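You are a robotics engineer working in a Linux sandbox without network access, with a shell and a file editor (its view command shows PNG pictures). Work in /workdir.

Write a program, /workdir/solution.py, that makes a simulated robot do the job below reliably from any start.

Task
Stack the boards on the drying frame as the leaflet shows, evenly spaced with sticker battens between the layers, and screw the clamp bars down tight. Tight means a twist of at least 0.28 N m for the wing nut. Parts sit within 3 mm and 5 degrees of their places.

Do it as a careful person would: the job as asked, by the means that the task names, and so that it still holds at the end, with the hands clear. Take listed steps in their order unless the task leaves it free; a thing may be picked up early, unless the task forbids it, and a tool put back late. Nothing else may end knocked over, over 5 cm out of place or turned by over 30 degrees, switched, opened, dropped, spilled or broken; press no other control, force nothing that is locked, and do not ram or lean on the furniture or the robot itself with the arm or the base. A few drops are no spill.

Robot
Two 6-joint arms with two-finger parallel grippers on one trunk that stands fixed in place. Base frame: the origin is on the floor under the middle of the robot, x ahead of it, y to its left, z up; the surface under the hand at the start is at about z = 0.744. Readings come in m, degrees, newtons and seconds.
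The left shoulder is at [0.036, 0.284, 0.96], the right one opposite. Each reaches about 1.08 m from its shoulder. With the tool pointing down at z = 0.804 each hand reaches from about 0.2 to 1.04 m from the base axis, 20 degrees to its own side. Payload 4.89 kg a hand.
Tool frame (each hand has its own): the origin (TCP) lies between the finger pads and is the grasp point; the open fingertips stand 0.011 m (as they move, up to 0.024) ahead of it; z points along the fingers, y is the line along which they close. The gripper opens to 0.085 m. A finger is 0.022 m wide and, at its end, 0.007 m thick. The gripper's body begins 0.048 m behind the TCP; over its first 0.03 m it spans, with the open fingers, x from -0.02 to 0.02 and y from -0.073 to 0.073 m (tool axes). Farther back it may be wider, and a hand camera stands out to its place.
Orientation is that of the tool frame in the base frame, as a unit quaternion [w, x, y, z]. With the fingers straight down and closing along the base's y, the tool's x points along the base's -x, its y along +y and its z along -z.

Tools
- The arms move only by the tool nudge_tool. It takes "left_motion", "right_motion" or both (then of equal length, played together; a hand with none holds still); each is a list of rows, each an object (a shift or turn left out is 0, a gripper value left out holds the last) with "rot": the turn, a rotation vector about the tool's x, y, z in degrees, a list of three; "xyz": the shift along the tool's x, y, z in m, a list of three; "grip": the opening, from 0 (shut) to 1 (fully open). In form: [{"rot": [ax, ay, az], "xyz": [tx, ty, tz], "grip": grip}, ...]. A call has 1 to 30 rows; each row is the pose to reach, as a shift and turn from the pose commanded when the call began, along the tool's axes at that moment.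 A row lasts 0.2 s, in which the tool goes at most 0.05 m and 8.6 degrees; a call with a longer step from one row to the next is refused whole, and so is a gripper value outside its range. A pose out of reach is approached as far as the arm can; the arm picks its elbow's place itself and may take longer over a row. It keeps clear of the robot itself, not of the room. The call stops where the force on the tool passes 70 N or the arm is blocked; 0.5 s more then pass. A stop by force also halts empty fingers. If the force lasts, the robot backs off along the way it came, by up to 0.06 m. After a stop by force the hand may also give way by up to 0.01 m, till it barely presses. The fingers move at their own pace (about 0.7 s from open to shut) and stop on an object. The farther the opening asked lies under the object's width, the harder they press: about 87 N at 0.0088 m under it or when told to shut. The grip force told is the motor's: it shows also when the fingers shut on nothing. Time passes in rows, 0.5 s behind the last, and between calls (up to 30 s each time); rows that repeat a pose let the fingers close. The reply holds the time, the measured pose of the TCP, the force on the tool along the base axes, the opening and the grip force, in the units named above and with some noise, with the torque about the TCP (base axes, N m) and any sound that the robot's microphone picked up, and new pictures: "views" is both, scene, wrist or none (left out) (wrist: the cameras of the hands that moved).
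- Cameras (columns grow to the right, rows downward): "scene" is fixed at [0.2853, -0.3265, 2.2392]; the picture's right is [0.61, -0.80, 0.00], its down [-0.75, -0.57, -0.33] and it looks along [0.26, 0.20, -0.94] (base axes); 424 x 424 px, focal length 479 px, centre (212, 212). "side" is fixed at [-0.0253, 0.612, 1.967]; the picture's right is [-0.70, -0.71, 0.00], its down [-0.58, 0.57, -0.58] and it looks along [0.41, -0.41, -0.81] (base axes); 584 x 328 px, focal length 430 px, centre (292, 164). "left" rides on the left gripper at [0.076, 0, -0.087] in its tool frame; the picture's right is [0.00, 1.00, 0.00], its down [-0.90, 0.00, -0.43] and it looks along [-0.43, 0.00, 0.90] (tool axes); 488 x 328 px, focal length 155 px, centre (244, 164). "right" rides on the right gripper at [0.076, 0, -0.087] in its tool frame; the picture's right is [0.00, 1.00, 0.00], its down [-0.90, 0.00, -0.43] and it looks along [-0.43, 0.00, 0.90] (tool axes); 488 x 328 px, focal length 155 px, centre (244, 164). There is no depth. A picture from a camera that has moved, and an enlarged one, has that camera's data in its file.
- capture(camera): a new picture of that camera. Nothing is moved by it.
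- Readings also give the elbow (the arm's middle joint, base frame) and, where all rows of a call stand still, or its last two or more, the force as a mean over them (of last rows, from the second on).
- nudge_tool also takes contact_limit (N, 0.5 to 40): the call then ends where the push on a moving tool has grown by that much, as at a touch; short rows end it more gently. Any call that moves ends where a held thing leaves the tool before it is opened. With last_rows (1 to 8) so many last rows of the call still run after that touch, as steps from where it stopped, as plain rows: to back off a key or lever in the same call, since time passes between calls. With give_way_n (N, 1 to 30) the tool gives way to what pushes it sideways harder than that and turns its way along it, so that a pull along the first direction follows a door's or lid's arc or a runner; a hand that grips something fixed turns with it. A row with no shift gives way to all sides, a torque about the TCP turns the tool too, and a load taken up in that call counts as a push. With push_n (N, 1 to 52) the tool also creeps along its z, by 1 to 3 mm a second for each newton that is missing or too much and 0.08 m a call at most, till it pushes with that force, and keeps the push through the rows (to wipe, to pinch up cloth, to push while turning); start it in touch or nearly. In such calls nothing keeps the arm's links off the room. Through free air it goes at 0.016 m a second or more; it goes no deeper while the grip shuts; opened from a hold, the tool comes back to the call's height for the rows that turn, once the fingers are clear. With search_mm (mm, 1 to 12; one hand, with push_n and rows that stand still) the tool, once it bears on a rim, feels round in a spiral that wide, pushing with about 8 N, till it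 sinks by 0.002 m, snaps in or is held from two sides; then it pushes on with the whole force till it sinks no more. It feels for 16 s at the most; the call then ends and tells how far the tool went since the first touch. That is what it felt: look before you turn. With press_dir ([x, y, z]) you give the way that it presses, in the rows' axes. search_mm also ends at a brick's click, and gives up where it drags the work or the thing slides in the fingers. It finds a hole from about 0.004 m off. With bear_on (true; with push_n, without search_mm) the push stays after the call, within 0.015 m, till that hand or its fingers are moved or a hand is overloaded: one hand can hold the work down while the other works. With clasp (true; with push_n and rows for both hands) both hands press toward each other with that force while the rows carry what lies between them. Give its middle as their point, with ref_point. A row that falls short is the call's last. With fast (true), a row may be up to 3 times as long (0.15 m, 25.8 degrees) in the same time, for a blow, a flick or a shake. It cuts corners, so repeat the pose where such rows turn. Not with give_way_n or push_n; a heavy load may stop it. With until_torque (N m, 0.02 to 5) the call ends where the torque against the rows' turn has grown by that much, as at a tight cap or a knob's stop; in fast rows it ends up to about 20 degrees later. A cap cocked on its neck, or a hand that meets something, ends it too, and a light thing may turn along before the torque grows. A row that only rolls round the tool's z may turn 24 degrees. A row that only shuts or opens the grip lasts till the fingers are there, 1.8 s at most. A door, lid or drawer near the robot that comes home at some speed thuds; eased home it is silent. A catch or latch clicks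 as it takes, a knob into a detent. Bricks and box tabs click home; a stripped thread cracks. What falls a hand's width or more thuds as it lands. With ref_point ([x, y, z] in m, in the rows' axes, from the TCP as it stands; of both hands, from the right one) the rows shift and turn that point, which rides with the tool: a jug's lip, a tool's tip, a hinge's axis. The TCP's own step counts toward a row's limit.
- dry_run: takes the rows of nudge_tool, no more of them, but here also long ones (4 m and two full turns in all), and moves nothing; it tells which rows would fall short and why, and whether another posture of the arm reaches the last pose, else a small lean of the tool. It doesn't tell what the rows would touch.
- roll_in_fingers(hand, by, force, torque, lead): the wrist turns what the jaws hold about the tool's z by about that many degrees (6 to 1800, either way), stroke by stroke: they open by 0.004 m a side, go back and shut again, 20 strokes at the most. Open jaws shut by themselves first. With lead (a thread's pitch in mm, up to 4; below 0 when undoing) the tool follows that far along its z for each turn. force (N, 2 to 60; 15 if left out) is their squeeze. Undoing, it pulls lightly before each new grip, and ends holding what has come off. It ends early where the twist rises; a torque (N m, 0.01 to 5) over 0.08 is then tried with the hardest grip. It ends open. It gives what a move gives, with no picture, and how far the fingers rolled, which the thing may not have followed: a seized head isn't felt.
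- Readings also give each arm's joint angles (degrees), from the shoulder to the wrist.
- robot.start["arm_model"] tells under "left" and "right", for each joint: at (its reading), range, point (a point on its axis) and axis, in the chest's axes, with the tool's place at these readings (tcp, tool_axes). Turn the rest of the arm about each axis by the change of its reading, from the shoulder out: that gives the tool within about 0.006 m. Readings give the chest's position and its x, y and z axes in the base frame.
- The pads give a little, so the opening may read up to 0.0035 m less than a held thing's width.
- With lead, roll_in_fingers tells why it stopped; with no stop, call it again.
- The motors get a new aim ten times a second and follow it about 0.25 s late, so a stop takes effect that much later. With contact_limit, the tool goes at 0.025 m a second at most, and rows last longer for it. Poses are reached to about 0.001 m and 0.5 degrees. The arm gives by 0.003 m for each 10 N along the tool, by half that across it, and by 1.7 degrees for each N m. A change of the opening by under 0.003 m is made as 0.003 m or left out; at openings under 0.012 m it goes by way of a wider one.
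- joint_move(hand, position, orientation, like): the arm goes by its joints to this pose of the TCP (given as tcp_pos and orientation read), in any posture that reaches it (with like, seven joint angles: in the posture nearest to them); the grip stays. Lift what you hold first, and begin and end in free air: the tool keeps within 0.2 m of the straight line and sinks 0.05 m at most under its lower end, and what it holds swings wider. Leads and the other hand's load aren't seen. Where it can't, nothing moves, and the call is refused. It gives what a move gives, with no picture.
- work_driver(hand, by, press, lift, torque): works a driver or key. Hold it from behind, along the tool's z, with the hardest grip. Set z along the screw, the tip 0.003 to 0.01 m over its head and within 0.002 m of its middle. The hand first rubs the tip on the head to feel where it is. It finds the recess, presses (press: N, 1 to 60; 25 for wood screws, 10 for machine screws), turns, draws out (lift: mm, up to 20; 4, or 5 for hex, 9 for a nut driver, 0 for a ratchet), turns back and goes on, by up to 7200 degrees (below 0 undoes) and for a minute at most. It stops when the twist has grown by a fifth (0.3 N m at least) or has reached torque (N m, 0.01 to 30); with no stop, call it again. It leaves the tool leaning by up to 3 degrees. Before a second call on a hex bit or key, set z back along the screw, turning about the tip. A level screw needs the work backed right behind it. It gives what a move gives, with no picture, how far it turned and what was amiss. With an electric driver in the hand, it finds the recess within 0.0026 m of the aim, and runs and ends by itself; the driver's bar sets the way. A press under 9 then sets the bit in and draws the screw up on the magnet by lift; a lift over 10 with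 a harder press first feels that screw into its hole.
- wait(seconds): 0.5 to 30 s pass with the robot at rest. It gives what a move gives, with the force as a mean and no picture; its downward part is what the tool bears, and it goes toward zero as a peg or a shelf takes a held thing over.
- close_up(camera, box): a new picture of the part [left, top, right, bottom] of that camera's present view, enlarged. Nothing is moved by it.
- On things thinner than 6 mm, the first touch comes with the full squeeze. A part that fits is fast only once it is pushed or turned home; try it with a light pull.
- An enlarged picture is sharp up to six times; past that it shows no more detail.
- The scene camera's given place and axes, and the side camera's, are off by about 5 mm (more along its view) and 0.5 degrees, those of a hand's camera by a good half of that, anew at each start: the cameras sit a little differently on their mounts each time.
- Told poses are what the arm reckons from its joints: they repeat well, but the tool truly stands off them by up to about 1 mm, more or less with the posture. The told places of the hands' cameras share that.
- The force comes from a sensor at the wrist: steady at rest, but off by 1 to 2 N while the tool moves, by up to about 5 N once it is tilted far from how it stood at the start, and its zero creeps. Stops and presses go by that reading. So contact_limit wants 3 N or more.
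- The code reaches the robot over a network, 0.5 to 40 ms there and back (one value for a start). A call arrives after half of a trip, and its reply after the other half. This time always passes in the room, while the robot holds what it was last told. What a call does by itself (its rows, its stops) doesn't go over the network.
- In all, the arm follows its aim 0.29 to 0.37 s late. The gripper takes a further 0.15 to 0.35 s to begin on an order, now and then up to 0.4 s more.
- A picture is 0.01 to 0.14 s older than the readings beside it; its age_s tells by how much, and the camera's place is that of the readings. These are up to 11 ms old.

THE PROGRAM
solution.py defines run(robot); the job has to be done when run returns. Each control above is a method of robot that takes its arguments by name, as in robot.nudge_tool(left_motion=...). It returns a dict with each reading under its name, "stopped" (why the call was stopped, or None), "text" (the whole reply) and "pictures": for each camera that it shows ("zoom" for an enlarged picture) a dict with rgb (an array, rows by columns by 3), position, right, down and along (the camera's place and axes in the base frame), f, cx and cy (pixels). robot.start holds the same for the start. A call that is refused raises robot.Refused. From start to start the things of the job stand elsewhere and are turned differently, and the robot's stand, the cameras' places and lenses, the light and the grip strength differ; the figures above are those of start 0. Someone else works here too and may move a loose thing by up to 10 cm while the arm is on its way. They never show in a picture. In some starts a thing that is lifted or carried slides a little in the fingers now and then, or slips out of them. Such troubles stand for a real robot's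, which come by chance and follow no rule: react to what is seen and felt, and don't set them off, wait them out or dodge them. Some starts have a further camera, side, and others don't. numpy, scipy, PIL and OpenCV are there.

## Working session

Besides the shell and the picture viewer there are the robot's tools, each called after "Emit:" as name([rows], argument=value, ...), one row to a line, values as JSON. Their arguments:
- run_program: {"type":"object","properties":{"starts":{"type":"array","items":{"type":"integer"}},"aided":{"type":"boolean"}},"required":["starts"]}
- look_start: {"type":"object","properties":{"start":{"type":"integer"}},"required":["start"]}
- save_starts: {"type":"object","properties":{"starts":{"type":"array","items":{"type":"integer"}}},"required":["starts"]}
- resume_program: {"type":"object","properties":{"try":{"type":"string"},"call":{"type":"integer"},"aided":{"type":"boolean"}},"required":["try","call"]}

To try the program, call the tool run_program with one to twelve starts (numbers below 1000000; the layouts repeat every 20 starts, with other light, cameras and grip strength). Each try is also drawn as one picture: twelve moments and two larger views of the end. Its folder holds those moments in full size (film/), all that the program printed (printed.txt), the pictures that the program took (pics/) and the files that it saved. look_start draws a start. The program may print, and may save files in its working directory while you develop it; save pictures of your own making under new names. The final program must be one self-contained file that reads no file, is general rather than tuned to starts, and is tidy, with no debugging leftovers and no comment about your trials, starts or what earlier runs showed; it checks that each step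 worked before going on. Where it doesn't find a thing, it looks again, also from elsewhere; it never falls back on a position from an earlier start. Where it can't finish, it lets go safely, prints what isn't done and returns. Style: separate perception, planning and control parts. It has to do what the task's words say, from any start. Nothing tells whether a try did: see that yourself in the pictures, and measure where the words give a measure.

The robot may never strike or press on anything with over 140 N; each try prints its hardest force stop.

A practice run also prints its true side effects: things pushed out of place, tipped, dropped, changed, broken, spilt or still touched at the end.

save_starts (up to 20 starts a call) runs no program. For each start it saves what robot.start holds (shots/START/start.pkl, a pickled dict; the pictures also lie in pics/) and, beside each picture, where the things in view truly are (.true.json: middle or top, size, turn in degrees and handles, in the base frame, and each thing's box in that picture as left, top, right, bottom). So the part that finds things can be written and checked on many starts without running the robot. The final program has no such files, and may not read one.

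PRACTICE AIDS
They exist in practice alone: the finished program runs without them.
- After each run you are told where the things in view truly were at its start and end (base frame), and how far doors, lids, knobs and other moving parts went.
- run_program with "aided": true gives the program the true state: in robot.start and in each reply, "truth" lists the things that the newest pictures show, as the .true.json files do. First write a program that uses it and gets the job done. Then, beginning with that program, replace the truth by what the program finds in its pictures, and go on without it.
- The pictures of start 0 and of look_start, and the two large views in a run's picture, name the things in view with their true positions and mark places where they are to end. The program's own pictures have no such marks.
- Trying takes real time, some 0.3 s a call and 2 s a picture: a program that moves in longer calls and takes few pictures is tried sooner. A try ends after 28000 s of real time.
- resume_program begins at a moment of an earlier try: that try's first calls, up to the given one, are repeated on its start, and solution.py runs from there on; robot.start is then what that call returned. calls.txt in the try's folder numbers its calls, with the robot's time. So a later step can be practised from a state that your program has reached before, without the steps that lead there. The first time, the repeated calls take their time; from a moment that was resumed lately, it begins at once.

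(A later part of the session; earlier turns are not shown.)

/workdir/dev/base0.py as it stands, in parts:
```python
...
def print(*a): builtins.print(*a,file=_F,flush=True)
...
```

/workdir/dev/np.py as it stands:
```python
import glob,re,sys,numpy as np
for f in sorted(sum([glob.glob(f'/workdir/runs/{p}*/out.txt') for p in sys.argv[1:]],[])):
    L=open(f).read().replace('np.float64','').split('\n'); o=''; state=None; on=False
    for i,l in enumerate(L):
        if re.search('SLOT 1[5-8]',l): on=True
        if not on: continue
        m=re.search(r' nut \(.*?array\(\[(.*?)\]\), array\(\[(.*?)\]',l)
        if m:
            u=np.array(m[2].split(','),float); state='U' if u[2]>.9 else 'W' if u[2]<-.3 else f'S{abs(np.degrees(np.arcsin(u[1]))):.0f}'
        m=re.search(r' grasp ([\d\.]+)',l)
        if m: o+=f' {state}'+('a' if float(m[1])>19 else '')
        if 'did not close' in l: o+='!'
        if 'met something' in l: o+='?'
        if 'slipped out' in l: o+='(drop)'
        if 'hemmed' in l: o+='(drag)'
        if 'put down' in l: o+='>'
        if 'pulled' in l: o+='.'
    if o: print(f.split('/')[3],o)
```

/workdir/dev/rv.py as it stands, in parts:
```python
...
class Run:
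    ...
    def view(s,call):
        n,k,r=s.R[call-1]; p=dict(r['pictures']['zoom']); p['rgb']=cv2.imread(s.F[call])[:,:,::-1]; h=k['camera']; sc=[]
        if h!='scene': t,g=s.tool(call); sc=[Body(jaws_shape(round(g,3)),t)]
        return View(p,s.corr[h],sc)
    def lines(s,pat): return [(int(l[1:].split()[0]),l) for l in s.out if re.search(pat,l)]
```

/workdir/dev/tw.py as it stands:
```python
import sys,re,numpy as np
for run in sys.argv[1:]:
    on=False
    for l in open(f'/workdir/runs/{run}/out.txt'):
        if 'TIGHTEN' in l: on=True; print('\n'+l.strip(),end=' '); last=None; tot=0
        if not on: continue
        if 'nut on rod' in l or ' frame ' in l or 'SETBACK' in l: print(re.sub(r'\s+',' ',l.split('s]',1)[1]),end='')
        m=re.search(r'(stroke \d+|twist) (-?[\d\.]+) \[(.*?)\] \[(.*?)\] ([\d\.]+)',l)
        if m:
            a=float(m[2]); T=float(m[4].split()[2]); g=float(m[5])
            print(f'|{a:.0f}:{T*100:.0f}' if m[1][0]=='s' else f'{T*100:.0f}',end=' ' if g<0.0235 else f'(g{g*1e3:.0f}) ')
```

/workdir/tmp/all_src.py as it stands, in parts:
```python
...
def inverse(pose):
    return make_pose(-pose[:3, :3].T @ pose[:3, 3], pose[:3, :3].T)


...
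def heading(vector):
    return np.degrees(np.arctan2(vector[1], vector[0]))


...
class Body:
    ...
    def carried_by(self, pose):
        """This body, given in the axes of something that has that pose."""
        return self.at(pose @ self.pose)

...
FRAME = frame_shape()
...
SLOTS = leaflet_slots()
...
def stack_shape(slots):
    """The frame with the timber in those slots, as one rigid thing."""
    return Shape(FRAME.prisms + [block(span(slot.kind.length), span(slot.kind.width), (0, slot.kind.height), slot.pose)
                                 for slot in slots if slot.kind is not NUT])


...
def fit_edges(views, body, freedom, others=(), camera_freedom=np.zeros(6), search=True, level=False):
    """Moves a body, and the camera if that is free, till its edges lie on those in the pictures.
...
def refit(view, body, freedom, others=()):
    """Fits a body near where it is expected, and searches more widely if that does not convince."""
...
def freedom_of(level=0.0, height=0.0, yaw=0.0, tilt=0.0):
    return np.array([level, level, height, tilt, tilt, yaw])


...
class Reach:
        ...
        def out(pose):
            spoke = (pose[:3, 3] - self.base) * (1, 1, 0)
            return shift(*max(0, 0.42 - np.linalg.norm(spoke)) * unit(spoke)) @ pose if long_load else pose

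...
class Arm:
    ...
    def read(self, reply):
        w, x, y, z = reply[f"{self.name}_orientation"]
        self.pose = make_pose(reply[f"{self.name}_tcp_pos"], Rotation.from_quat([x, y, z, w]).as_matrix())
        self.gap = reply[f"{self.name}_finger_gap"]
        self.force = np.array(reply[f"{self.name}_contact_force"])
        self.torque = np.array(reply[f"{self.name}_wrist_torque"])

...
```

Emit:
run_program(starts=[312,313,317,318,301,303,306,311])

```text
start 312: the program ran to its end; ended at 2145 s after 1071 calls; force stops 0; side effects: none; picture: runs/034_start312/film.png
truly, at the start (base frame, m): drying frame middle [0.673, -0.009, 0.827], turned -99.0 degrees; dark board middle [0.519, 0.426, 0.756], turned -97.0 degrees; dark board middle [0.796, 0.297, 0.756], turned -98.0 degrees; dark board middle [0.4, -0.342, 0.756], turned -92.0 degrees; sticker batten middle [0.559, -0.309, 0.754], turned -96.0 degrees; sticker batten middle [0.604, -0.311, 0.754], turned -98.0 degrees; orange board middle [0.574, 0.36, 0.756], turned -97.0 degrees; orange board middle [0.718, 0.312, 0.756], turned -92.0 degrees; orange board middle [0.939, 0.365, 0.756], turned -96.0 degrees; sticker batten middle [0.657, -0.317, 0.754], turned -96.0 degrees; sticker batten middle [0.718, -0.332, 0.754], turned -96.0 degrees; pale board middle [0.64, 0.343, 0.756], turned -99.0 degrees; pale board middle [0.866, 0.307, 0.756], turned -97.0 degrees; pale board middle [0.494, -0.349, 0.756], turned -97.0 degrees; clamp bar middle [0.77, -0.358, 0.758], turned -101.0 degrees; clamp bar middle [0.858, -0.293, 0.758], turned -95.0 degrees
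truly, at the end (base frame, m): drying frame middle [0.673, -0.009, 0.827], turned -100.0 degrees; dark board middle [0.673, -0.009, 0.802], turned -100.0 degrees; dark board middle [0.612, 0.002, 0.802], turned -100.0 degrees; dark board middle [0.735, -0.019, 0.802], turned -100.0 degrees; sticker batten middle [0.655, -0.118, 0.849], turned -10.0 degrees; sticker batten middle [0.692, 0.099, 0.818], turned -10.0 degrees; orange board middle [0.613, 0.001, 0.834], turned -100.0 degrees; orange board middle [0.674, -0.01, 0.834], turned -100.0 degrees; orange board middle [0.736, -0.02, 0.834], turned -100.0 degrees; sticker batten middle [0.655, -0.117, 0.818], turned -10.0 degrees; sticker batten middle [0.692, 0.099, 0.849], turned -10.0 degrees; pale board middle [0.674, -0.009, 0.865], turned -100.0 degrees; pale board middle [0.613, 0.001, 0.865], turned -100.0 degrees; pale board middle [0.734, -0.02, 0.865], turned -100.0 degrees; clamp bar middle [0.691, 0.098, 0.885], turned -10.0 degrees; clamp bar middle [0.655, -0.117, 0.885], turned -10.0 degrees
Setback: the pale board slipped out of the fingers
The stack is built and all wing nuts are tight.

start 313: the program ran to its end; ended at 2163 s after 1045 calls; force stops 0; side effects: none; picture: runs/034_start313/film.png
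truly, at the start (base frame, m): drying frame middle [0.546, -0.006, 0.818], turned -92.0 degrees; dark board middle [0.349, 0.335, 0.747], turned -87.0 degrees; dark board middle [0.656, 0.346, 0.747], turned -90.0 degrees; dark board middle [0.326, -0.372, 0.747], turned -98.0 degrees; sticker batten middle [0.484, -0.322, 0.745], turned -91.0 degrees; sticker batten middle [0.536, -0.356, 0.745], turned -92.0 degrees; orange board middle [0.436, 0.342, 0.747], turned -96.0 degrees; orange board middle [0.578, 0.324, 0.747], turned 87.0 degrees; orange board middle [0.827, 0.296, 0.747], turned -88.0 degrees; sticker batten middle [0.584, -0.338, 0.745], turned -92.0 degrees; sticker batten middle [0.638, -0.326, 0.745], turned -88.0 degrees; pale board middle [0.51, 0.362, 0.747], turned -90.0 degrees; pale board middle [0.735, 0.312, 0.747], turned -95.0 degrees; pale board middle [0.415, -0.327, 0.747], turned -96.0 degrees; clamp bar middle [0.706, -0.221, 0.749], turned -92.0 degrees; clamp bar middle [0.759, -0.336, 0.749], turned -91.0 degrees
truly, at the end (base frame, m): drying frame middle [0.544, -0.006, 0.818], turned -94.0 degrees; dark board middle [0.544, -0.006, 0.793], turned -94.0 degrees; dark board middle [0.482, -0.002, 0.793], turned -94.0 degrees; dark board middle [0.606, -0.01, 0.793], turned -94.0 degrees; sticker batten middle [0.536, -0.115, 0.809], turned -4.0 degrees; sticker batten middle [0.552, 0.104, 0.841], turned -4.0 degrees; orange board middle [0.482, -0.001, 0.825], turned -94.0 degrees; orange board middle [0.544, -0.005, 0.825], turned 86.0 degrees; orange board middle [0.605, -0.01, 0.825], turned -94.0 degrees; sticker batten middle [0.536, -0.114, 0.841], turned -4.0 degrees; sticker batten middle [0.552, 0.105, 0.809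], turned -4.0 degrees; pale board middle [0.606, -0.01, 0.856], turned -94.0 degrees; pale board middle [0.482, -0.001, 0.857], turned -94.0 degrees; pale board middle [0.544, -0.006, 0.857], turned -94.0 degrees; clamp bar middle [0.538, -0.115, 0.876], turned -4.0 degrees; clamp bar middle [0.552, 0.104, 0.877], turned -4.0 degrees
Setback: the pale board slipped out of the fingers
The stack is built and all wing nuts are tight.

start 317: the program ran to its end; ended at 2294 s after 1155 calls; force stops 0; side effects: none; picture: runs/034_start317/film.png
truly, at the start (base frame, m): drying frame middle [0.495, 0.037, 0.815], turned -91.0 degrees; dark board middle [0.283, 0.4, 0.744], turned -91.0 degrees; dark board middle [0.575, 0.398, 0.744], turned -94.0 degrees; dark board middle [0.25, -0.257, 0.744], turned -89.0 degrees; sticker batten middle [0.407, -0.294, 0.742], turned -88.0 degrees; sticker batten middle [0.458, -0.276, 0.742], turned -93.0 degrees; orange board middle [0.358, 0.403, 0.744], turned -91.0 degrees; orange board middle [0.505, 0.363, 0.744], turned -91.0 degrees; orange board middle [0.749, 0.419, 0.744], turned -89.0 degrees; sticker batten middle [0.524, -0.303, 0.742], turned -91.0 degrees; sticker batten middle [0.59, -0.278, 0.742], turned -91.0 degrees; pale board middle [0.425, 0.369, 0.744], turned -95.0 degrees; pale board middle [0.679, 0.373, 0.744], turned -91.0 degrees; pale board middle [0.336, -0.287, 0.744], turned -87.0 degrees; clamp bar middle [0.64, -0.286, 0.746], turned -94.0 degrees; clamp bar middle [0.727, -0.338, 0.746], turned -98.0 degrees
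truly, at the end (base frame, m): drying frame middle [0.495, 0.037, 0.815], turned -92.0 degrees; dark board middle [0.495, 0.037, 0.79], turned -92.0 degrees; dark board middle [0.433, 0.039, 0.79], turned -92.0 degrees; dark board middle [0.557, 0.035, 0.79], turned -92.0 degrees; sticker batten middle [0.499, 0.147, 0.838], turned -2.0 degrees; sticker batten middle [0.492, -0.073, 0.806], turned -2.0 degrees; orange board middle [0.434, 0.039, 0.822], turned -92.0 degrees; orange board middle [0.494, 0.037, 0.822], turned -92.0 degrees; orange board middle [0.556, 0.036, 0.822], turned -92.0 degrees; sticker batten middle [0.491, -0.073, 0.838], turned -1.0 degrees; sticker batten middle [0.498, 0.146, 0.806], turned -2.0 degrees; pale board middle [0.495, 0.037, 0.854], turned -92.0 degrees; pale board middle [0.558, 0.036, 0.854], turned -91.0 degrees; pale board middle [0.433, 0.038, 0.854], turned -92.0 degrees; clamp bar middle [0.493, -0.072, 0.874], turned -2.0 degrees; clamp bar middle [0.499, 0.146, 0.874], turned -2.0 degrees
Setback: the orange board slipped out of the fingers
The stack is built and all wing nuts are tight.

start 318: the program ran to its end; ended at 2291 s after 1219 calls; force stops 0; side effects: none; picture: runs/034_start318/film.png
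truly, at the start (base frame, m): drying frame middle [0.668, -0.065, 0.811], turned -68.0 degrees; dark board middle [0.387, 0.234, 0.74], turned -81.0 degrees; dark board middle [0.673, 0.298, 0.74], turned -74.0 degrees; dark board middle [0.54, -0.449, 0.74], turned -76.0 degrees; sticker batten middle [0.685, -0.383, 0.738], turned -77.0 degrees; sticker batten middle [0.736, -0.392, 0.738], turned -77.0 degrees; orange board middle [0.463, 0.237, 0.74], turned -76.0 degrees; orange board middle [0.592, 0.311, 0.74], turned -76.0 degrees; orange board middle [0.824, 0.373, 0.74], turned -85.0 degrees; sticker batten middle [0.798, -0.423, 0.738], turned -79.0 degrees; sticker batten middle [0.831, -0.347, 0.738], turned -77.0 degrees; pale board middle [0.535, 0.254, 0.74], turned -76.0 degrees; pale board middle [0.751, 0.305, 0.74], turned -77.0 degrees; pale board middle [0.631, -0.462, 0.74], turned -76.0 degrees; clamp bar middle [0.902, -0.355, 0.742], turned -72.0 degrees; clamp bar middle [0.97, -0.376, 0.742], turned -75.0 degrees
truly, at the end (base frame, m): drying frame middle [0.668, -0.065, 0.811], turned -68.0 degrees; dark board middle [0.669, -0.065, 0.786], turned -68.0 degrees; dark board middle [0.61, -0.088, 0.786], turned -69.0 degrees; dark board middle [0.725, -0.042, 0.786], turned -68.0 degrees; sticker batten middle [0.708, -0.167, 0.802], turned -158.0 degrees; sticker batten middle [0.708, -0.167, 0.834], turned -158.0 degrees; orange board middle [0.668, -0.064, 0.818], turned -68.0 degrees; orange board middle [0.613, -0.089, 0.818], turned -69.0 degrees; orange board middle [0.726, -0.042, 0.818], turned -68.0 degrees; sticker batten middle [0.628, 0.038, 0.834], turned 22.0 degrees; sticker batten middle [0.628, 0.037, 0.802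], turned -158.0 degrees; pale board middle [0.667, -0.065, 0.849], turned -68.0 degrees; pale board middle [0.609, -0.088, 0.849], turned -68.0 degrees; pale board middle [0.725, -0.042, 0.85], turned -68.0 degrees; clamp bar middle [0.708, -0.167, 0.87], turned -159.0 degrees; clamp bar middle [0.627, 0.037, 0.869], turned 21.0 degrees
The stack is built and all wing nuts are tight.

start 301: the program ran to its end; ended at 2256 s after 1114 calls; force stops 0; side effects: none; picture: runs/034_start301/film.png
truly, at the start (base frame, m): drying frame middle [0.482, 0.153, 0.821], turned -84.0 degrees; dark board middle [0.248, 0.472, 0.75], turned -88.0 degrees; dark board middle [0.538, 0.506, 0.75], turned -83.0 degrees; dark board middle [0.355, -0.262, 0.75], turned -82.0 degrees; sticker batten middle [0.481, -0.201, 0.748], turned -85.0 degrees; sticker batten middle [0.526, -0.169, 0.748], turned -81.0 degrees; orange board middle [0.329, 0.465, 0.75], turned -83.0 degrees; orange board middle [0.464, 0.489, 0.75], turned -83.0 degrees; orange board middle [0.7, 0.558, 0.75], turned -79.0 degrees; sticker batten middle [0.585, -0.181, 0.748], turned -88.0 degrees; sticker batten middle [0.643, -0.174, 0.748], turned -83.0 degrees; pale board middle [0.394, 0.507, 0.75], turned 95.0 degrees; pale board middle [0.616, 0.511, 0.75], turned -81.0 degrees; pale board middle [0.42, -0.216, 0.75], turned -85.0 degrees; clamp bar middle [0.691, -0.125, 0.752], turned 95.0 degrees; clamp bar middle [0.758, -0.135, 0.752], turned -77.0 degrees
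truly, at the end (base frame, m): drying frame middle [0.48, 0.153, 0.821], turned -85.0 degrees; dark board middle [0.542, 0.158, 0.796], turned 95.0 degrees; dark board middle [0.481, 0.152, 0.796], turned -85.0 degrees; dark board middle [0.418, 0.148, 0.796], turned -85.0 degrees; sticker batten middle [0.489, 0.042, 0.844], turned 5.0 degrees; sticker batten middle [0.491, 0.043, 0.812], turned 5.0 degrees; orange board middle [0.418, 0.147, 0.828], turned -85.0 degrees; orange board middle [0.48, 0.152, 0.828], turned -85.0 degrees; orange board middle [0.543, 0.158, 0.828], turned -84.0 degrees; sticker batten middle [0.471, 0.262, 0.812], turned 5.0 degrees; sticker batten middle [0.47, 0.263, 0.844], turned 6.0 degrees; pale board middle [0.479, 0.153, 0.86], turned 95.0 degrees; pale board middle [0.542, 0.157, 0.86], turned -85.0 degrees; pale board middle [0.417, 0.147, 0.86], turned -85.0 degrees; clamp bar middle [0.49, 0.044, 0.88], turned -175.0 degrees; clamp bar middle [0.469, 0.261, 0.88], turned 5.0 degrees
Setback: the dark board has turned in the fingers
Setback: the wing nut slipped out of the fingers
The stack is built and all wing nuts are tight.

start 303: the program ran to its end; ended at 2300 s after 1184 calls; force stops 0; side effects: none; picture: runs/034_start303/film.png
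truly, at the start (base frame, m): drying frame middle [0.647, 0.017, 0.819], turned -83.0 degrees; dark board middle [0.353, 0.389, 0.748], turned 101.0 degrees; dark board middle [0.667, 0.417, 0.748], turned -83.0 degrees; dark board middle [0.452, -0.394, 0.748], turned -85.0 degrees; sticker batten middle [0.57, -0.314, 0.746], turned -81.0 degrees; sticker batten middle [0.645, -0.302, 0.746], turned -82.0 degrees; orange board middle [0.442, 0.323, 0.748], turned -86.0 degrees; orange board middle [0.604, 0.351, 0.748], turned -86.0 degrees; orange board middle [0.832, 0.418, 0.748], turned -85.0 degrees; sticker batten middle [0.69, -0.307, 0.746], turned -84.0 degrees; sticker batten middle [0.736, -0.276, 0.746], turned -83.0 degrees; pale board middle [0.521, 0.392, 0.748], turned -79.0 degrees; pale board middle [0.764, 0.352, 0.748], turned -80.0 degrees; pale board middle [0.515, -0.382, 0.748], turned -86.0 degrees; clamp bar middle [0.809, -0.322, 0.75], turned -84.0 degrees; clamp bar middle [0.853, -0.215, 0.75], turned 98.0 degrees
truly, at the end (base frame, m): drying frame middle [0.648, 0.017, 0.819], turned -84.0 degrees; dark board middle [0.649, 0.017, 0.794], turned 96.0 degrees; dark board middle [0.587, 0.011, 0.794], turned -85.0 degrees; dark board middle [0.71, 0.024, 0.794], turned -84.0 degrees; sticker batten middle [0.638, 0.126, 0.842], turned 5.0 degrees; sticker batten middle [0.638, 0.126, 0.81], turned 6.0 degrees; orange board middle [0.586, 0.011, 0.826], turned -85.0 degrees; orange board middle [0.648, 0.018, 0.826], turned -84.0 degrees; orange board middle [0.71, 0.024, 0.826], turned -85.0 degrees; sticker batten middle [0.659, -0.092, 0.841], turned -174.0 degrees; sticker batten middle [0.659, -0.092, 0.81], turned -174.0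 degrees; pale board middle [0.586, 0.011, 0.857], turned -85.0 degrees; pale board middle [0.649, 0.018, 0.858], turned -85.0 degrees; pale board middle [0.71, 0.023, 0.858], turned -84.0 degrees; clamp bar middle [0.637, 0.126, 0.878], turned 6.0 degrees; clamp bar middle [0.66, -0.091, 0.877], turned 6.0 degrees
Setback: a pose was out of the left arm's reach
The stack is built and all wing nuts are tight.

start 306: the program ran to its end; ended at 2471 s after 1224 calls; force stops 0; side effects: none; picture: runs/034_start306/film.png
truly, at the start (base frame, m): drying frame middle [0.491, -0.078, 0.828], turned -94.0 degrees; dark board middle [0.28, 0.268, 0.757], turned -96.0 degrees; dark board middle [0.565, 0.319, 0.757], turned 89.0 degrees; dark board middle [0.28, -0.435, 0.757], turned 89.0 degrees; sticker batten middle [0.416, -0.378, 0.755], turned -95.0 degrees; sticker batten middle [0.469, -0.438, 0.755], turned -94.0 degrees; orange board middle [0.357, 0.309, 0.757], turned -89.0 degrees; orange board middle [0.503, 0.28, 0.757], turned -91.0 degrees; orange board middle [0.726, 0.28, 0.757], turned -97.0 degrees; sticker batten middle [0.526, -0.404, 0.755], turned -91.0 degrees; sticker batten middle [0.574, -0.396, 0.755], turned -91.0 degrees; pale board middle [0.443, 0.31, 0.757], turned -92.0 degrees; pale board middle [0.642, 0.281, 0.757], turned -95.0 degrees; pale board middle [0.354, -0.408, 0.757], turned -92.0 degrees; clamp bar middle [0.635, -0.408, 0.759], turned -95.0 degrees; clamp bar middle [0.698, -0.398, 0.759], turned -91.0 degrees
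truly, at the end (base frame, m): drying frame middle [0.491, -0.079, 0.828], turned -97.0 degrees; dark board middle [0.491, -0.078, 0.803], turned -97.0 degrees; dark board middle [0.429, -0.071, 0.803], turned 83.0 degrees; dark board middle [0.554, -0.085, 0.803], turned -97.0 degrees; sticker batten middle [0.479, -0.187, 0.819], turned -7.0 degrees; sticker batten middle [0.505, 0.031, 0.851], turned -7.0 degrees; orange board middle [0.432, -0.07, 0.835], turned -98.0 degrees; orange board middle [0.491, -0.077, 0.835], turned -97.0 degrees; orange board middle [0.552, -0.085, 0.835], turned -97.0 degrees; sticker batten middle [0.478, -0.187, 0.851], turned -7.0 degrees; sticker batten middle [0.505, 0.031, 0.819], turned -7.0 degrees; pale board middle [0.553, -0.085, 0.867], turned -97.0 degrees; pale board middle [0.43, -0.071, 0.867], turned -97.0 degrees; pale board middle [0.492, -0.077, 0.867], turned -97.0 degrees; clamp bar middle [0.479, -0.187, 0.887], turned -7.0 degrees; clamp bar middle [0.505, 0.031, 0.887], turned -7.0 degrees
Setback: the sticker batten slipped out of the fingers
Setback: the orange board slipped out of the fingers
Setback: the pale board is no longer where it was
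The stack is built and all wing nuts are tight.

start 311: the program ran to its end; ended at 2095 s after 1030 calls; force stops 0; side effects: none; picture: runs/034_start311/film.png
truly, at the start (base frame, m): drying frame middle [0.537, -0.024, 0.818], turned -95.0 degrees; dark board middle [0.359, 0.353, 0.747], turned -91.0 degrees; dark board middle [0.662, 0.381, 0.747], turned -94.0 degrees; dark board middle [0.311, -0.395, 0.747], turned -94.0 degrees; sticker batten middle [0.45, -0.342, 0.745], turned -94.0 degrees; sticker batten middle [0.492, -0.363, 0.745], turned -95.0 degrees; orange board middle [0.446, 0.332, 0.747], turned -94.0 degrees; orange board middle [0.594, 0.297, 0.747], turned -94.0 degrees; orange board middle [0.803, 0.294, 0.747], turned -92.0 degrees; sticker batten middle [0.562, -0.332, 0.745], turned -97.0 degrees; sticker batten middle [0.617, -0.34, 0.745], turned -94.0 degrees; pale board middle [0.505, 0.319, 0.747], turned -95.0 degrees; pale board middle [0.723, 0.306, 0.747], turned -96.0 degrees; pale board middle [0.382, -0.364, 0.747], turned -91.0 degrees; clamp bar middle [0.675, -0.346, 0.749], turned 92.0 degrees; clamp bar middle [0.775, -0.397, 0.749], turned -98.0 degrees
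truly, at the end (base frame, m): drying frame middle [0.537, -0.025, 0.818], turned -95.0 degrees; dark board middle [0.537, -0.025, 0.793], turned -95.0 degrees; dark board middle [0.475, -0.02, 0.793], turned -95.0 degrees; dark board middle [0.598, -0.03, 0.793], turned -95.0 degrees; sticker batten middle [0.527, -0.134, 0.84], turned -5.0 degrees; sticker batten middle [0.545, 0.084, 0.84], turned -5.0 degrees; orange board middle [0.475, -0.02, 0.824], turned -95.0 degrees; orange board middle [0.536, -0.026, 0.824], turned -95.0 degrees; orange board middle [0.598, -0.03, 0.825], turned -95.0 degrees; sticker batten middle [0.526, -0.134, 0.809], turned -5.0 degrees; sticker batten middle [0.545, 0.084, 0.809], turned -5.0 degrees; pale board middle [0.537, -0.025, 0.856], turned -95.0 degrees; pale board middle [0.599, -0.03, 0.856], turned -95.0 degrees; pale board middle [0.473, -0.02, 0.856], turned -95.0 degrees; clamp bar middle [0.527, -0.134, 0.876], turned 175.0 degrees; clamp bar middle [0.545, 0.085, 0.876], turned -5.0 degrees
The stack is built and all wing nuts are tight.
```

```bash
cd /workdir; ls runs | tail -17 | tr '\n' ' '; for r in 034_start318 034_start306; do echo "== $r"; grep -a "SLOT\|RESULT orange\|SETBACK\|TRACED" runs/$r/out.txt | sed 's/np.float64//g; s/  */ /g; s/RESULT orange board/R/; s/ 0\. \]mm//; s/\[ *0\. 0\. //' | awk '/SLOT 5/{p=1} /SLOT 11/{p=0} p' | cut -c1-90 | awk '{k=$1; if(k==l){$1="";$2="";printf " |%s",$0} else printf "\n%s",$0; l=k}'; echo; done
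```

```text
030_start111 031_start202 031_start214 031_start216 031_start219 032_start202 032_start210 032_start215 032_start219 034_start301 034_start303 034_start306 034_start311 034_start312 034_start313 034_start317 034_start318 == 034_start318

[175 331s] SLOT 5 orange board
[202 379s] R 1.0 1.0 [-0. -0.4 0.1]deg 0.97 |  SLOT 6 orange board
[228 420s] R 1.0 1.0 [ 0. -0.3 0.06]deg 0.97 |  R 0.96 0.94 [-0.9 -0.2 -0.21]deg 0.97 |  SLOT 7 orange board
[253 459s] R 1.0 1.0 [-0.3 -0.5 0.08]deg 0.97 |  R 0.9 0.94 [-0.9 -0.4 -0.18]deg 0.97 |  R 1.0 1.0 [-1.2 -0.5 0.14]deg 0.97 |  SLOT 8 sticker batten
[282 510s] R 1.0 1.0 [ 0.3 -0.6 0.11]deg 0.9 |  R 0.99 1.0 [-0.4 -0.5 -0.2]deg 0.9 |  R 0.96 1.0 [-0.3 -0.7 0.16]deg 0.9 |  SLOT 9 sticker batten
[308 551s] R 0.99 1.0 [ 0.2 -0.8 0.01]deg 0.8 |  R 0.98 1.0 [-0.5 -0.5 -0.26]deg 0.8 |  R 0.96 1.0 [-0.4 -0.7 0.11]deg 0.8 |  SLOT 10 pale board
== 034_start306

[195 356s] SLOT 5 orange board
[211 390s] SETBACK the orange board slipped out of the fingers [0.502 0.2303 0.9674]
[218 399s] TRACED orange board (array([0.5024, 0.2807, 0.0089]), array([-0.0027, 0.0162, 0 |  SLOT 5 orange board
[242 434s] R 1.0 1.0 [ 0.1 -0.1 -0.32]deg 0.97 |  SLOT 6 orange board
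[268 474s] R 1.0 1.0 [ 0.4 -0.1 -0.34]deg 0.97 |  R 1.0 1.0 [0.2 0.5 0.13]deg 0.97 |  SLOT 7 orange board
[294 512s] R 1.0 1.0 [ 0.4 -0.1 -0.34]deg 0.97 |  R 1.0 1.0 [0.2 0.5 0.14]deg 0.97 |  R 0.99 1.0 [ 0.1 -0.1 0.05]deg 0.97 |  SLOT 8 sticker batten
[323 566s] R 0.99 1.0 [ 0.6 -0.4 -0.34]deg 0.9 |  R 0.98 1.0 [0.3 0.5 0.17]deg 0.9 |  R 0.95 1.0 [ 0.4 -0.3 0.01]deg 0.9 |  SLOT 9 sticker batten
[349 607s] R 0.99 1.0 [ 0.6 -0.2 -0.4]deg 0.8 |  R 1.0 1.0 [0.4 0.6 0.13]deg 0.8 |  R 0.94 1.0 [ 0.3 -0. -0.02]deg 0.8 |  SLOT 10 pale board
```

```bash
cd /workdir && grep -a " frame \|SLOT 1[0-9]\|TIGHTEN" runs/034_start306/out.txt | awk '/SLOT 10/{p=1} p' | sed 's/  */ /g' | cut -c1-80; python3 dev/tw.py 034_start306 034_start318 2>&1 | tail -30 | cut -c1-200
```

```text
[349 607s] SLOT 10 pale board
[363 628s] frame 0.9 0.8 [0.4 0. 0. ]mm [ 0. 0. -0.03]deg
[374 645s] frame 0.88 0.83 [-0.1 -0.3 0. ]mm [0. 0. 0.02]deg
[374 645s] SLOT 11 pale board
[380 661s] SLOT 11 pale board
[397 685s] frame 0.94 0.83 [0.6 1. 0. ]mm [0. 0. 0.03]deg
[410 702s] frame 0.9 0.87 [-0.2 -0.1 0. ]mm [0. 0. 0.06]deg
[410 702s] SLOT 12 pale board
[424 723s] frame 0.9 0.88 [0.1 0.2 0. ]mm [ 0. 0. -0.07]deg
[435 740s] frame 0.9 0.88 [-0.3 -0.2 0. ]mm [0. 0. 0.03]deg
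[435 740s] SLOT 13 clamp bar
[469 831s] frame 0.85 0.84 [-0.4 -0.7 0. ]mm [ 0. 0. -0.17]deg
[481 849s] frame 0.88 0.84 [-0.1 0. 0. ]mm [0. 0. 0.15]deg
[481 849s] SLOT 14 clamp bar
[495 870s] frame 0.89 0.89 [0.1 0.2 0. ]mm [0. 0. 0.06]deg
[507 887s] frame 0.89 0.89 [-0.1 -0.3 0. ]mm [ 0. 0. -0.13]deg
[507 887s] SLOT 15 wing nut
[530 926s] SLOT 15 wing nut
[588 1049s] SLOT 16 wing nut
[613 1101s] SLOT 16 wing nut
[641 1148s] SLOT 16 wing nut
[704 1278s] SLOT 17 wing nut
[740 1376s] SLOT 17 wing nut
[800 1499s] SLOT 18 wing nut
[826 1541s] SLOT 18 wing nut
[852 1583s] SLOT 18 wing nut
[875 1621s] SLOT 18 wing nut
[938 1748s] frame 0.74 0.8 [-0.6 0.5 0. ]mm [0. 0. 0.07]deg
[949 1779s] TIGHTEN 15 right (0.2, 0.45, 0.45)
[988 1892s] TIGHTEN 18 left (0.2, 0.45, 0.45)
[1019 1978s] frame 0.86 0.94 [ 0.4 -0.2 0. ]mm [0. 0. 0.09]deg
[1030 2009s] TIGHTEN 17 left (0.2, 0.45, 0.45)
[1048 2081s] TIGHTEN 16 right (0.2, 0.45, 0.45)
[1065 2124s] frame 0.86 0.92 [-0.4 -0.2 0. ]mm [ 0. 0. -0.12]deg
[1076 2152s] TIGHTEN 15 right (0.45, 0.45)
[1081 2163s] TIGHTEN 18 left (0.45, 0.45)
[1093 2190s] frame 0.85 0.91 [-0.1 0.1 0. ]mm [ 0. 0. -0.44]deg
[1104 2216s] TIGHTEN 17 left (0.45, 0.45)
[1109 2233s] TIGHTEN 16 right (0.45, 0.45)
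[1167 2330s] frame 0.77 0.88 [ 0.2 -0.3 0. ]mm [ 0. 0. -1.1]deg
[1179 2359s] TIGHTEN 15 right (0.45,)
[1183 2370s] TIGHTEN 18 left (0.45,)
[1195 2396s] frame 0.84 0.89 [-0.3 0.6 0. ]mm [ 0. 0. -0.32]deg
[1206 2423s] TIGHTEN 17 left (0.45,)
[1210 2434s] TIGHTEN 16 right (0.45,)
[1223 2464s] frame 0.78 0.83 [ 0.6 -1.1 0. ]mm [ 0. 0. -0.44]deg

[949 1779s] TIGHTEN 15 right (0.2, 0.45, 0.45) |47:6 |90:9 |-46:8 |-2:8 |42:8 |86:7 |-50:6 |-6:9 |38:9 |82:10 |90:10 |-46:10 |-2:10 |42:13 |86:21 14 18 17 14 18 19 |-48:23 17 19 18 22 13 20 |-30:-4 22
[988 1892s] TIGHTEN 18 left (0.2, 0.45, 0.45) |36:8 |80:8 |90:9 |-46:6 |-2:9 |42:13 |86:13 |-50:18 |-6:9 |38:24 17 19 21 15 19 17 |62:-4 22 31  frame 0.86 0.94 [ 0.4 -0.2 0. ]mm [0. 0. 0.09]deg  nut o
[1030 2009s] TIGHTEN 17 left (0.2, 0.45, 0.45) |-58:7 |-14:9 |29:10 |74:9 |90:7 |-46:8 |-2:9 |42:10 |86:13 |-50:18 |-7:20 |30:-2 25 21 
[1048 2081s] TIGHTEN 16 right (0.2, 0.45, 0.45) |-58:17 |-13:19 |13:-7 25 10 18 27 23  frame 0.86 0.92 [-0.4 -0.2 0. ]mm [ 0. 0. -0.12]deg  nut on rod 1.0 [-0.5 0.2 0. ]mm [ 0. 0. 68.75]deg  nut on ro
[1076 2152s] TIGHTEN 15 right (0.45, 0.45) |-34:20 |-24:14 45 74 47 
[1081 2163s] TIGHTEN 18 left (0.45, 0.45) |57:17 |68:9 47 52  frame 0.85 0.91 [-0.1 0.1 0. ]mm [ 0. 0. -0.44]deg  nut on rod 1.0 [0. 0.1 0. ]mm [ 0. 0. -24.59]deg  nut on rod 1.0 [ 0.2 -0. 0. ]mm [ 0.
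[1104 2216s] TIGHTEN 17 left (0.45, 0.45) |26:16 |48:37 |65:4 51 53 
[1109 2233s] TIGHTEN 16 right (0.45, 0.45) |13:7 |34:29 |56:34 |78:40 |89:45 |-82:13 36 34 55 28 30 54 |-78:5 55 34 32 34 48 33 |-74:6 42 46 29 37 58 36 |-70:4 40 43 51 30 34 42 |-63:19 40 32 35 48 29
[1179 2359s] TIGHTEN 15 right (0.45,) |-31:23 |-22:1 50 44 
[1183 2370s] TIGHTEN 18 left (0.45,) |59:11 |70:10 46 47  frame 0.84 0.89 [-0.3 0.6 0. ]mm [ 0. 0. -0.32]deg  nut on rod 1.0 [0.4 0.2 0. ]mm [ 0. 0. 126.67]deg  nut on rod 1.0 [ 0.5 -0.2 0. ]mm [ 0. 0
[1206 2423s] TIGHTEN 17 left (0.45,) |57:18 |66:-2 51 58 
[1210 2434s] TIGHTEN 16 right (0.45,) |-67:5 |-54:19 53 41  frame 0.78 0.83 [ 0.6 -1.1 0. ]mm [ 0. 0. -0.44]deg 
[782 1426s] TIGHTEN 18 left (0.2, 0.45, 0.45) |70:3 |90:3 |-46:3 |-2:3 |42:2 |86:1 |-50:2 |-6:2 |38:3 |82:2 |90:2 |-46:3 |-2:3 |42:7 |86:9 |-50:10 |-6:17 |9:0 15 15 35 34 
[812 1534s] TIGHTEN 15 right (0.2, 0.45, 0.45) |62:1 |90:0 |-46:1 |-2:1 |42:2 |86:4 |-50:6 |-6:11 |38:4 |81:19 |89:17 |-62:-12 17 17 20 27 10 17 |-48:-13 12 20 23 7 20 20 |-44:-10 15 19 21 13 16 19 |-
[875 1675s] TIGHTEN 16 right (0.2, 0.45, 0.45) |-46:8 |-2:10 |43:6 |86:16 |-50:20 |-6:34 7 15 20 20 22 16 |-0:-10 14 23 16 25 15 24 |4:-11 16 18 22 11 23 12 |8:-12 26 13 21 12 25 14 |12:-11 30 14 33 1
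[921 1749s] TIGHTEN 17 left (0.2, 0.45, 0.45) |67:7 |89:8 |-47:6 |-3:11 |41:13 |85:20 |-52:24 17 16 19 19 19 16 |-45:-7 23 11 17 26 12 26 |-42:-8 16 26 10 23 8 24 |-38:-10 23 16 17 25 13 23 |-34:-11 2
[1042 1923s] TIGHTEN 18 left (0.45, 0.45) |1:15 |12:17 49 31 65 50 
[1048 1936s] TIGHTEN 15 right (0.45, 0.45) |-49:13 |-38:23 42 49 44  frame 0.82 0.86 [-0.8 1.6 0. ]mm [ 0. 0. -0.32]deg  nut on rod 1.0 [ 1. -0. 0.]mm [ 0. 0. -2.43]deg  nut on rod 0.99 [ 1.9 -1. 0. ]
[1074 1993s] TIGHTEN 16 right (0.45, 0.45) |10:7 |32:22 |54:40 |76:43 |89:38 |-69:57 53 
[1083 2029s] TIGHTEN 17 left (0.45, 0.45) |-9:7 |12:26 |34:37 |56:48 27 43 35 40 34 45 |60:12 37 36 42 37 44 47 |64:7 40 36 45 39 39 46 |69:8 43 47 29 33 41 40 |79:14 36 43 37 46 30 43 |82:3 45 42 58 
[1146 2143s] TIGHTEN 18 left (0.45,) |1:14 |12:22 44 65 58 
[1151 2154s] TIGHTEN 15 right (0.45,) |-49:10 |-38:15 35 63 38 65 57  frame 0.82 0.88 [-0.1 0.3 0. ]mm [ 0. 0. -0.54]deg  nut on rod 1.0 [ 0.1 -0.1 0. ]mm [ 0. 0. 85.59]deg  nut on rod 1.0 [ 1.2 -0.4 
[1179 2215s] TIGHTEN 16 right (0.45,) |-77:12 |-56:43 |-34:65 58 
[1183 2233s] TIGHTEN 17 left (0.45,) |-106:11 |-92:12 44 50 31 40 50 38 |-89:12 37 37 45 45 45 45 |-85:9 37 43 44 50 34 44 |-81:15 44 67 52  frame 0.79 0.88 [-0.1 -1.3 0. ]mm [ 0. 0. -0.1]deg 
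```

```bash
cd /workdir && cat > dev/drift.py <<'E'
exec(open('/workdir/dev/rv.py').read())
def one(name):
    r=Run(name); F=r.frame; out=[name]
    n10=r.lines('SLOT 13')[0][0]; t0=r.lines('TIGHTEN')[0][0]; n15=r.lines('SLOT 15')[0][0]
    for c,l in r.lines(r'\]   frame '):
        if c!=n10 and c<n15: continue
        filled=tuple(SLOTS[:13 if c==n10 else 15]); v=r.view(c)
        whole=refit(v,Body(stack_shape(filled),F.pose),freedom_of(0.003,0,1))
        parts=[b.carried_by(whole.body.pose) for b in filled]
        F=fit_edges([v],Body(FRAME,whole.body.pose),freedom_of(0.0007,0,0.2),parts,search=False).body
        o=[]
        for k in (5,6,7,8,9,10,11,12,13,14):
            if k>=len(filled): continue
            t=SLOTS[k].carried_by(F.pose); others=[F]+[s.carried_by(F.pose) for s in filled if s is not SLOTS[k]]
            f=fit_edges([v],t,(0.001,0.001,0,0,0,0.3),others); d=inverse(t.pose)@f.body.pose
            o.append(f'{d[0,3]*1e3:4.1f},{d[1,3]*1e3:4.1f}'+('?' if f.support<0.6 else ' ')+('|' if k in(7,9,12) else ''))
        out.append(f'{c:5d} {heading(F.pose[:,0]):6.1f} '+' '.join(o))
    return '\n'.join(out)
if __name__=='__main__':
    import multiprocessing as mp
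    with mp.get_context('fork').Pool(2) as P:
        for l in P.imap(one,[d.split('/')[-1] for a in sys.argv[1:] for d in sorted(glob.glob(f'/workdir/runs/{a}*'))]): print(l)
E
python3 dev/drift.py 034_start306 034_start318 034_start311 034_start312
```

```text
034_start306
  435   85.6  0.0, 0.0?  0.3,-1.3   0.4,-3.4?|  0.2, 0.4  -0.4,-0.2 |  0.3,-0.4  -0.3, 0.1  -0.3,-0.2 |
  507   85.5 -0.0,-1.8?  0.0, 0.9   0.3, 0.5 | -0.1, 0.9   0.2,-1.6 |  0.2,-0.3  -0.2, 0.1  -0.3, 0.3 | -0.9,-0.1  -0.4, 0.3 
  938   85.6 -0.1,-0.6   0.1, 1.3  -0.0,-0.5 |  0.0, 0.0? -0.2,-0.1?|  0.7,-1.5   0.1,-1.5   0.1,-1.0 | -1.1,-0.1  -0.8, 0.1 
 1019   85.7  0.0, 0.0? -0.0, 1.7  -0.1,-2.3?|  0.5, 0.0   0.0, 0.0?|  1.0,-0.3  -0.1, 0.3   1.2, 0.1 | -0.2,-0.5  -0.1,-0.7 
 1065   85.7  0.2, 0.8  -0.0, 0.9   0.5, 1.1 |  0.1, 0.4   0.0,-1.1 |  0.4,-0.3  -0.2, 0.3   0.4, 0.4 | -0.7,-0.8  -0.5, 0.6 
 1093   85.2  0.0, 0.0?  0.0, 2.1   0.0,-2.2?|  0.6,-0.4   0.0, 0.0?|  1.0,-0.3   0.1, 0.3   1.4, 0.2 | -0.3,-0.9  -0.3,-0.4 
 1167   84.0  0.0, 0.0?  0.6, 2.1? -0.0,-4.0?|  0.0, 0.0?  0.5, 0.3 |  0.9,-0.1  -1.1, 0.0   0.6, 0.6 | -0.8,-1.1? -0.7, 0.9 
 1195   83.7  0.0, 0.0? -0.0, 1.9   0.3,-2.5?|  0.6,-0.7   0.0, 0.0?|  1.3,-0.5   0.6, 0.1   1.5, 0.0 | -0.2,-1.4  -0.4,-0.7 
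 1223   83.3 -0.0, 0.8   0.0, 2.1?  0.0,-1.8?|  0.0, 0.0? -0.4, 0.4 |  0.8,-0.2  -0.2, 0.0   0.5, 0.5 | -0.7,-0.9  -0.9, 0.9 
034_start318
  390  112.2  0.0, 0.0? -0.3, 2.8?  0.5,-3.4?| -0.7,-0.1  -0.3,-0.7 | -0.0,-0.1  -0.0, 0.1  -0.0,-0.2 |
  443  112.3  0.0,-2.3  -0.0, 0.6  -0.0,-1.0 | -0.1, 0.8  -0.0,-1.5 |  0.1,-0.6  -0.2,-0.1   0.5,-0.7 |  0.1, 0.3  -0.2,-0.3 
  770  112.4 -0.0, 1.0   0.0, 3.1   0.0, 0.3 | -0.0,-0.1   0.0, 0.0?|  0.4, 0.4   0.1, 0.7   0.7, 0.5 |  0.8,-0.0   0.8,-0.3 
  863  112.3  0.3,-2.7?  0.0, 0.0?  0.1,-3.1 |  0.0, 0.0? -0.3,-0.5 | -0.0, 0.6  -0.9, 0.8   0.6, 0.2 |  0.4, 0.4   0.8, 0.1 
 1030  112.2  0.0,-2.8?  0.0, 0.0? -0.2,-0.7 | -0.2,-0.1   0.0, 0.0?|  0.5, 0.6   0.1, 0.9   0.6, 0.1 |  0.2,-0.4   0.7, 0.2 
 1062  111.9 -0.0,-2.8?  0.0, 0.0?  0.2,-0.7 | -0.0,-0.7  -0.4,-0.5 |  0.7, 0.4  -0.0, 0.7   0.7,-0.1 | -0.2,-0.6   0.9,-0.3 
 1134  112.0 -0.1, 0.4   0.0, 1.9  -0.0,-0.8?| -0.4,-0.2   0.0, 0.0?|  0.4,-0.7   0.1,-0.5   0.0,-1.2 | -0.5,-0.2  -0.4, 0.5 
 1167  111.5 -0.0,-3.3?  0.0, 0.0?  0.2,-3.9 | -0.0,-0.7  -0.3,-0.4 |  0.6, 0.5   0.1, 0.9   0.7, 0.0 | -0.1,-0.6   1.0,-0.0 
 1217  111.4 -0.0,-2.6?  0.0, 0.0?  0.2,-3.1 |  0.0, 0.0? -0.2, 0.0 |  0.6, 0.6  -0.0, 0.9   0.8, 0.2 | -0.1,-0.8   1.2, 0.1 
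034_start311
  396   85.4  0.0, 0.0?  0.0, 2.5?  0.2, 1.2 | -0.2,-0.1   0.1, 0.6 | -0.2,-0.3  -0.3, 0.9  -0.0,-0.7 |
  451   85.6  0.0,-2.8   0.1, 1.6   0.2,-0.6 | -0.1, 0.1  -0.0,-1.6 |  0.0,-0.7  -0.2, 0.6   0.2,-0.9 | -0.6, 0.1  -0.8,-0.1 
  784   85.4  0.0, 0.0   0.0, 1.9?  0.0, 0.2?|  0.1,-0.9   0.0, 0.0?|  0.8,-0.2   0.4, 1.0   0.9,-0.2 | -0.3,-0.6  -0.2,-0.9 
  848   85.6  0.1,-1.6? -0.0, 0.5   0.3,-1.2?|  0.0, 0.0? -0.6, 0.7 |  0.0,-1.0  -0.8, 0.0   0.6,-1.2 | -0.8,-0.1  -0.9, 0.3 
  899   85.2 -0.0,-3.6?  0.0, 0.0? -0.0,-4.5 |  0.0,-0.6   0.9,-2.4?|  0.4, 0.2  -0.2, 1.4   0.8,-0.5 | -0.1,-0.8   0.8,-0.1 
  931   85.3  0.0,-1.3  -0.0, 0.9?  0.2, 0.9 |  0.0, 0.0?  0.6, 1.0 | -0.1, 0.7  -0.8, 1.8   0.3,-0.0 |  0.4,-0.0   1.0, 0.9 
  967   85.0 -0.0,-3.7?  0.0, 0.0?  0.3, 0.4 | -0.0,-0.8  -0.1,-2.4 |  0.4, 0.2  -0.1, 1.3   0.8,-0.5 | -0.2,-1.0   0.7,-0.1 
  997   85.2  0.0,-1.2  -0.1, 0.9?  0.4, 1.0 |  0.0, 0.0?  1.0,-2.6 |  0.1, 0.7  -0.5, 1.8   0.3, 0.0 |  0.5,-0.3   1.0, 0.6 
 1028   85.3 -0.0,-3.9?  0.0, 0.0?  0.6, 0.4 |  0.0,-0.0   0.5,-2.0?| -0.1, 0.3  -0.4, 1.4  -0.0,-0.6 |  0.2,-0.3  -0.0, 0.5 
034_start312
  406   80.9  0.0, 0.0? -0.6, 2.8?  0.8,-3.3?| -0.2, 0.4   0.7,-0.2 | -0.0,-0.7   0.0,-0.2   0.0, 0.0 |
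  461   81.0 -0.3,-0.5  -0.0, 0.6   0.3,-0.8 | -0.4, 0.4   0.5,-0.9 | -0.1,-0.9   0.1,-0.2   0.1,-0.2 | -0.2,-0.2   0.2, 0.4 
  797   80.9 -0.2,-2.8?  0.0, 0.0? -0.0,-0.5 | -0.7, 0.3   0.0, 0.3 |  0.1,-0.6   0.4, 0.0   0.1,-0.0 |  0.1,-0.0   0.0, 0.3 
  879   80.9 -0.0,-1.0  -0.0, 1.0   0.0,-1.0 |  0.0, 0.0?  0.3,-0.1 | -0.5,-0.5  -0.6,-0.2  -0.1, 0.0 | -0.3,-0.0   0.9, 1.5 
  946   80.7  0.2,-2.6?  0.0, 0.0?  0.2,-1.1 | -0.5,-0.6   0.0, 0.0?|  0.9,-0.5   0.9,-0.5   0.7,-0.2 | -0.8,-2.2   0.6,-0.1 
  974   80.6 -0.0,-1.1? -0.0, 0.4   0.2,-1.1 |  0.0, 0.0?  0.4,-0.1 | -0.3,-0.5  -0.3,-0.7  -0.5,-0.0 | -0.7,-0.7   1.0, 1.4 
 1012   80.2  0.0,-1.2?  0.2,-0.8  -0.0,-0.7?|  0.0, 0.0? -0.1,-0.8 | -0.2,-0.8  -0.6,-1.2  -0.4,-0.3 | -1.3,-0.8   0.7, 1.1 
 1040   80.4 -0.0,-0.9  -0.0, 0.3  -0.2,-0.9 |  0.0, 0.0?  0.4,-0.3 |  0.0,-0.3  -0.1,-0.8  -0.4, 0.4 | -0.5,-0.9   0.9, 1.1 
 1069   80.2 -0.0,-1.5  -0.0,-1.0   0.2,-0.5 |  0.0, 0.0?  0.1,-1.4 |  0.4, 0.1   0.2,-0.4   0.0, 0.8 | -0.2,-1.4   1.1, 0.6 
```

```bash
cd /workdir && python3 dev/np.py 034; n=$(grep -a "SETBACK" runs/034_start303/out.txt | head -1 | sed 's/^\[\([0-9]*\) .*/\1/'); SKIP="RESULT" dev/L 034_start303 $((n-12)) $((n+8)) 260; n=$(grep -a "SETBACK" runs/034_start301/out.txt | head -1 | sed 's/^\[\([0-9]*\) .*/\1/'); SKIP="RESULT" dev/L 034_start301 $((n-10)) $((n+14)) 200; grep -ac "low route" runs/034*/out.txt
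```

```text
034_start301  S0> U. S0> U. S0>(drop) U. U> U.
034_start303  S0> U. S0> U. S0> U. S0> U.
034_start306  S0> U. S0> S0> U. S20> U. S20a> S20a> S20> U.
034_start311  S0> U. S0> U. S0> U. S0> U.
034_start312  S0> U. S0> U. S0> U. S0> U.
034_start313  U. S0> S20> U. S0> U. U.
034_start317  U. S0> U. S0> U. S0> S20> U.
034_start318  S0> U. S0> U. U. S0> S20> U.
[696 1249s] load 0.98 1.0 [-0.2 0.2 -0.4]mm [0.4 0.15 0.26]deg gap 0.0419
[698 1251s] load 1.0 1.0 [ 0. -0.3 -0.2]mm [0.14 0.12 0.14]deg gap 0.0419
[699 1251s] put down [0.4674 0.2873 0.7382] [ 0.4602 -0.6318 -0.6237] -96
[699 1251s] low route 0.04 14
[701 1255s] load 0.97 1.0 [0.4 0.3 0.2]mm [-0.31 -0.46 -0.15]deg gap 0.0419
[703 1258s] down [ 0.2 -0.1 -0.3]mm [0.15 0.02 0.03]deg [0.9 2.8 3.5]
[705 1261s] ~ left hand out of reach, approached as far as the arm can: row 3 (row 3: the arm would meet the robot's body; short by 0.008 m and 0.0 degrees)
[705 1261s] SETBACK a pose was out of the left arm's reach [0.4525 0.3079 0.7794]
[705 1261s] SLOT 18 wing nut
[706 1262s] ~ left hand out of reach, approached as far as the arm can: row 1 (row 1: the arm would meet the robot's body; short by 0.032 m and 0.0 degrees)
[707 1262s] DETOUR (0, 0, 0.03)
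[712 1274s] nut (0.97, array([0.4663, 0.2893, 0.749 ]), array([0., 0., 1.]), '[-0.1 -0.3 0. ]mm [ 0. 0. -0.15]deg')
[713 1274s] grasp 0.27 left [0. 0. 0.0305] [ 0. 0. -1.] 0.0562 room 0.0118 roll 56
[120 266s] still there 0.97 0.89 [ 0.5 0.5 -0.2]mm [-0.13 0.1 0.03]deg
[124 272s] load 0.97 0.88 [ 0.1 -0.3 -1.4]mm [ 0.02 -0.35 0.17]deg gap 0.043
[126 274s] load 0.97 1.0 [0.2 0.3 0.3]mm [-0.02 0.22 0.19]deg gap 0.043
[127 281s] ~ the left upper arm leant on something, up to 4 N
[129 283s] load 0.99 1.0 [ 6.5 0.5 -18.1]mm [ -0.68 -20.45 -0.55]deg gap 0.0423
[130 283s] frame 0.87 0.85 [-1.3 -0.1 0. ]mm [ 0. 0. -0.]deg
[130 283s] SETBACK the dark board has turned in the fingers [0.5077 0.134 0.9921]
[131 283s] put down [0.722 0.1818 0.7409] [-0.023 0.5801 -0.8142] -125
[133 287s] load 1.0 1.0 [ 0.5 -0.2 -0.5]mm [-0.23 -0.27 0.09]deg gap 0.0423
[135 290s] down [-0.4 0.2 -0.7]mm [ 0.13 -0.34 -0.01]deg [-0.6 2.5 2.1]
[144 304s] fallen dark board 0.91 0.95 0.92 [0.7212 0.1812 0.0096] [ 0.0056 -0.0006 1. ]
[144 304s] TRACED dark board (array([0.7212, 0.1812, 0.0096]), array([ 0.0056, -0.0006, 1. ]))
[144 304s] SLOT 2 dark board
runs/034_start301/out.txt:1
runs/034_start303/out.txt:1
runs/034_start306/out.txt:6
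runs/034_start311/out.txt:0
runs/034_start312/out.txt:1
runs/034_start313/out.txt:1
runs/034_start317/out.txt:1
runs/034_start318/out.txt:2
```

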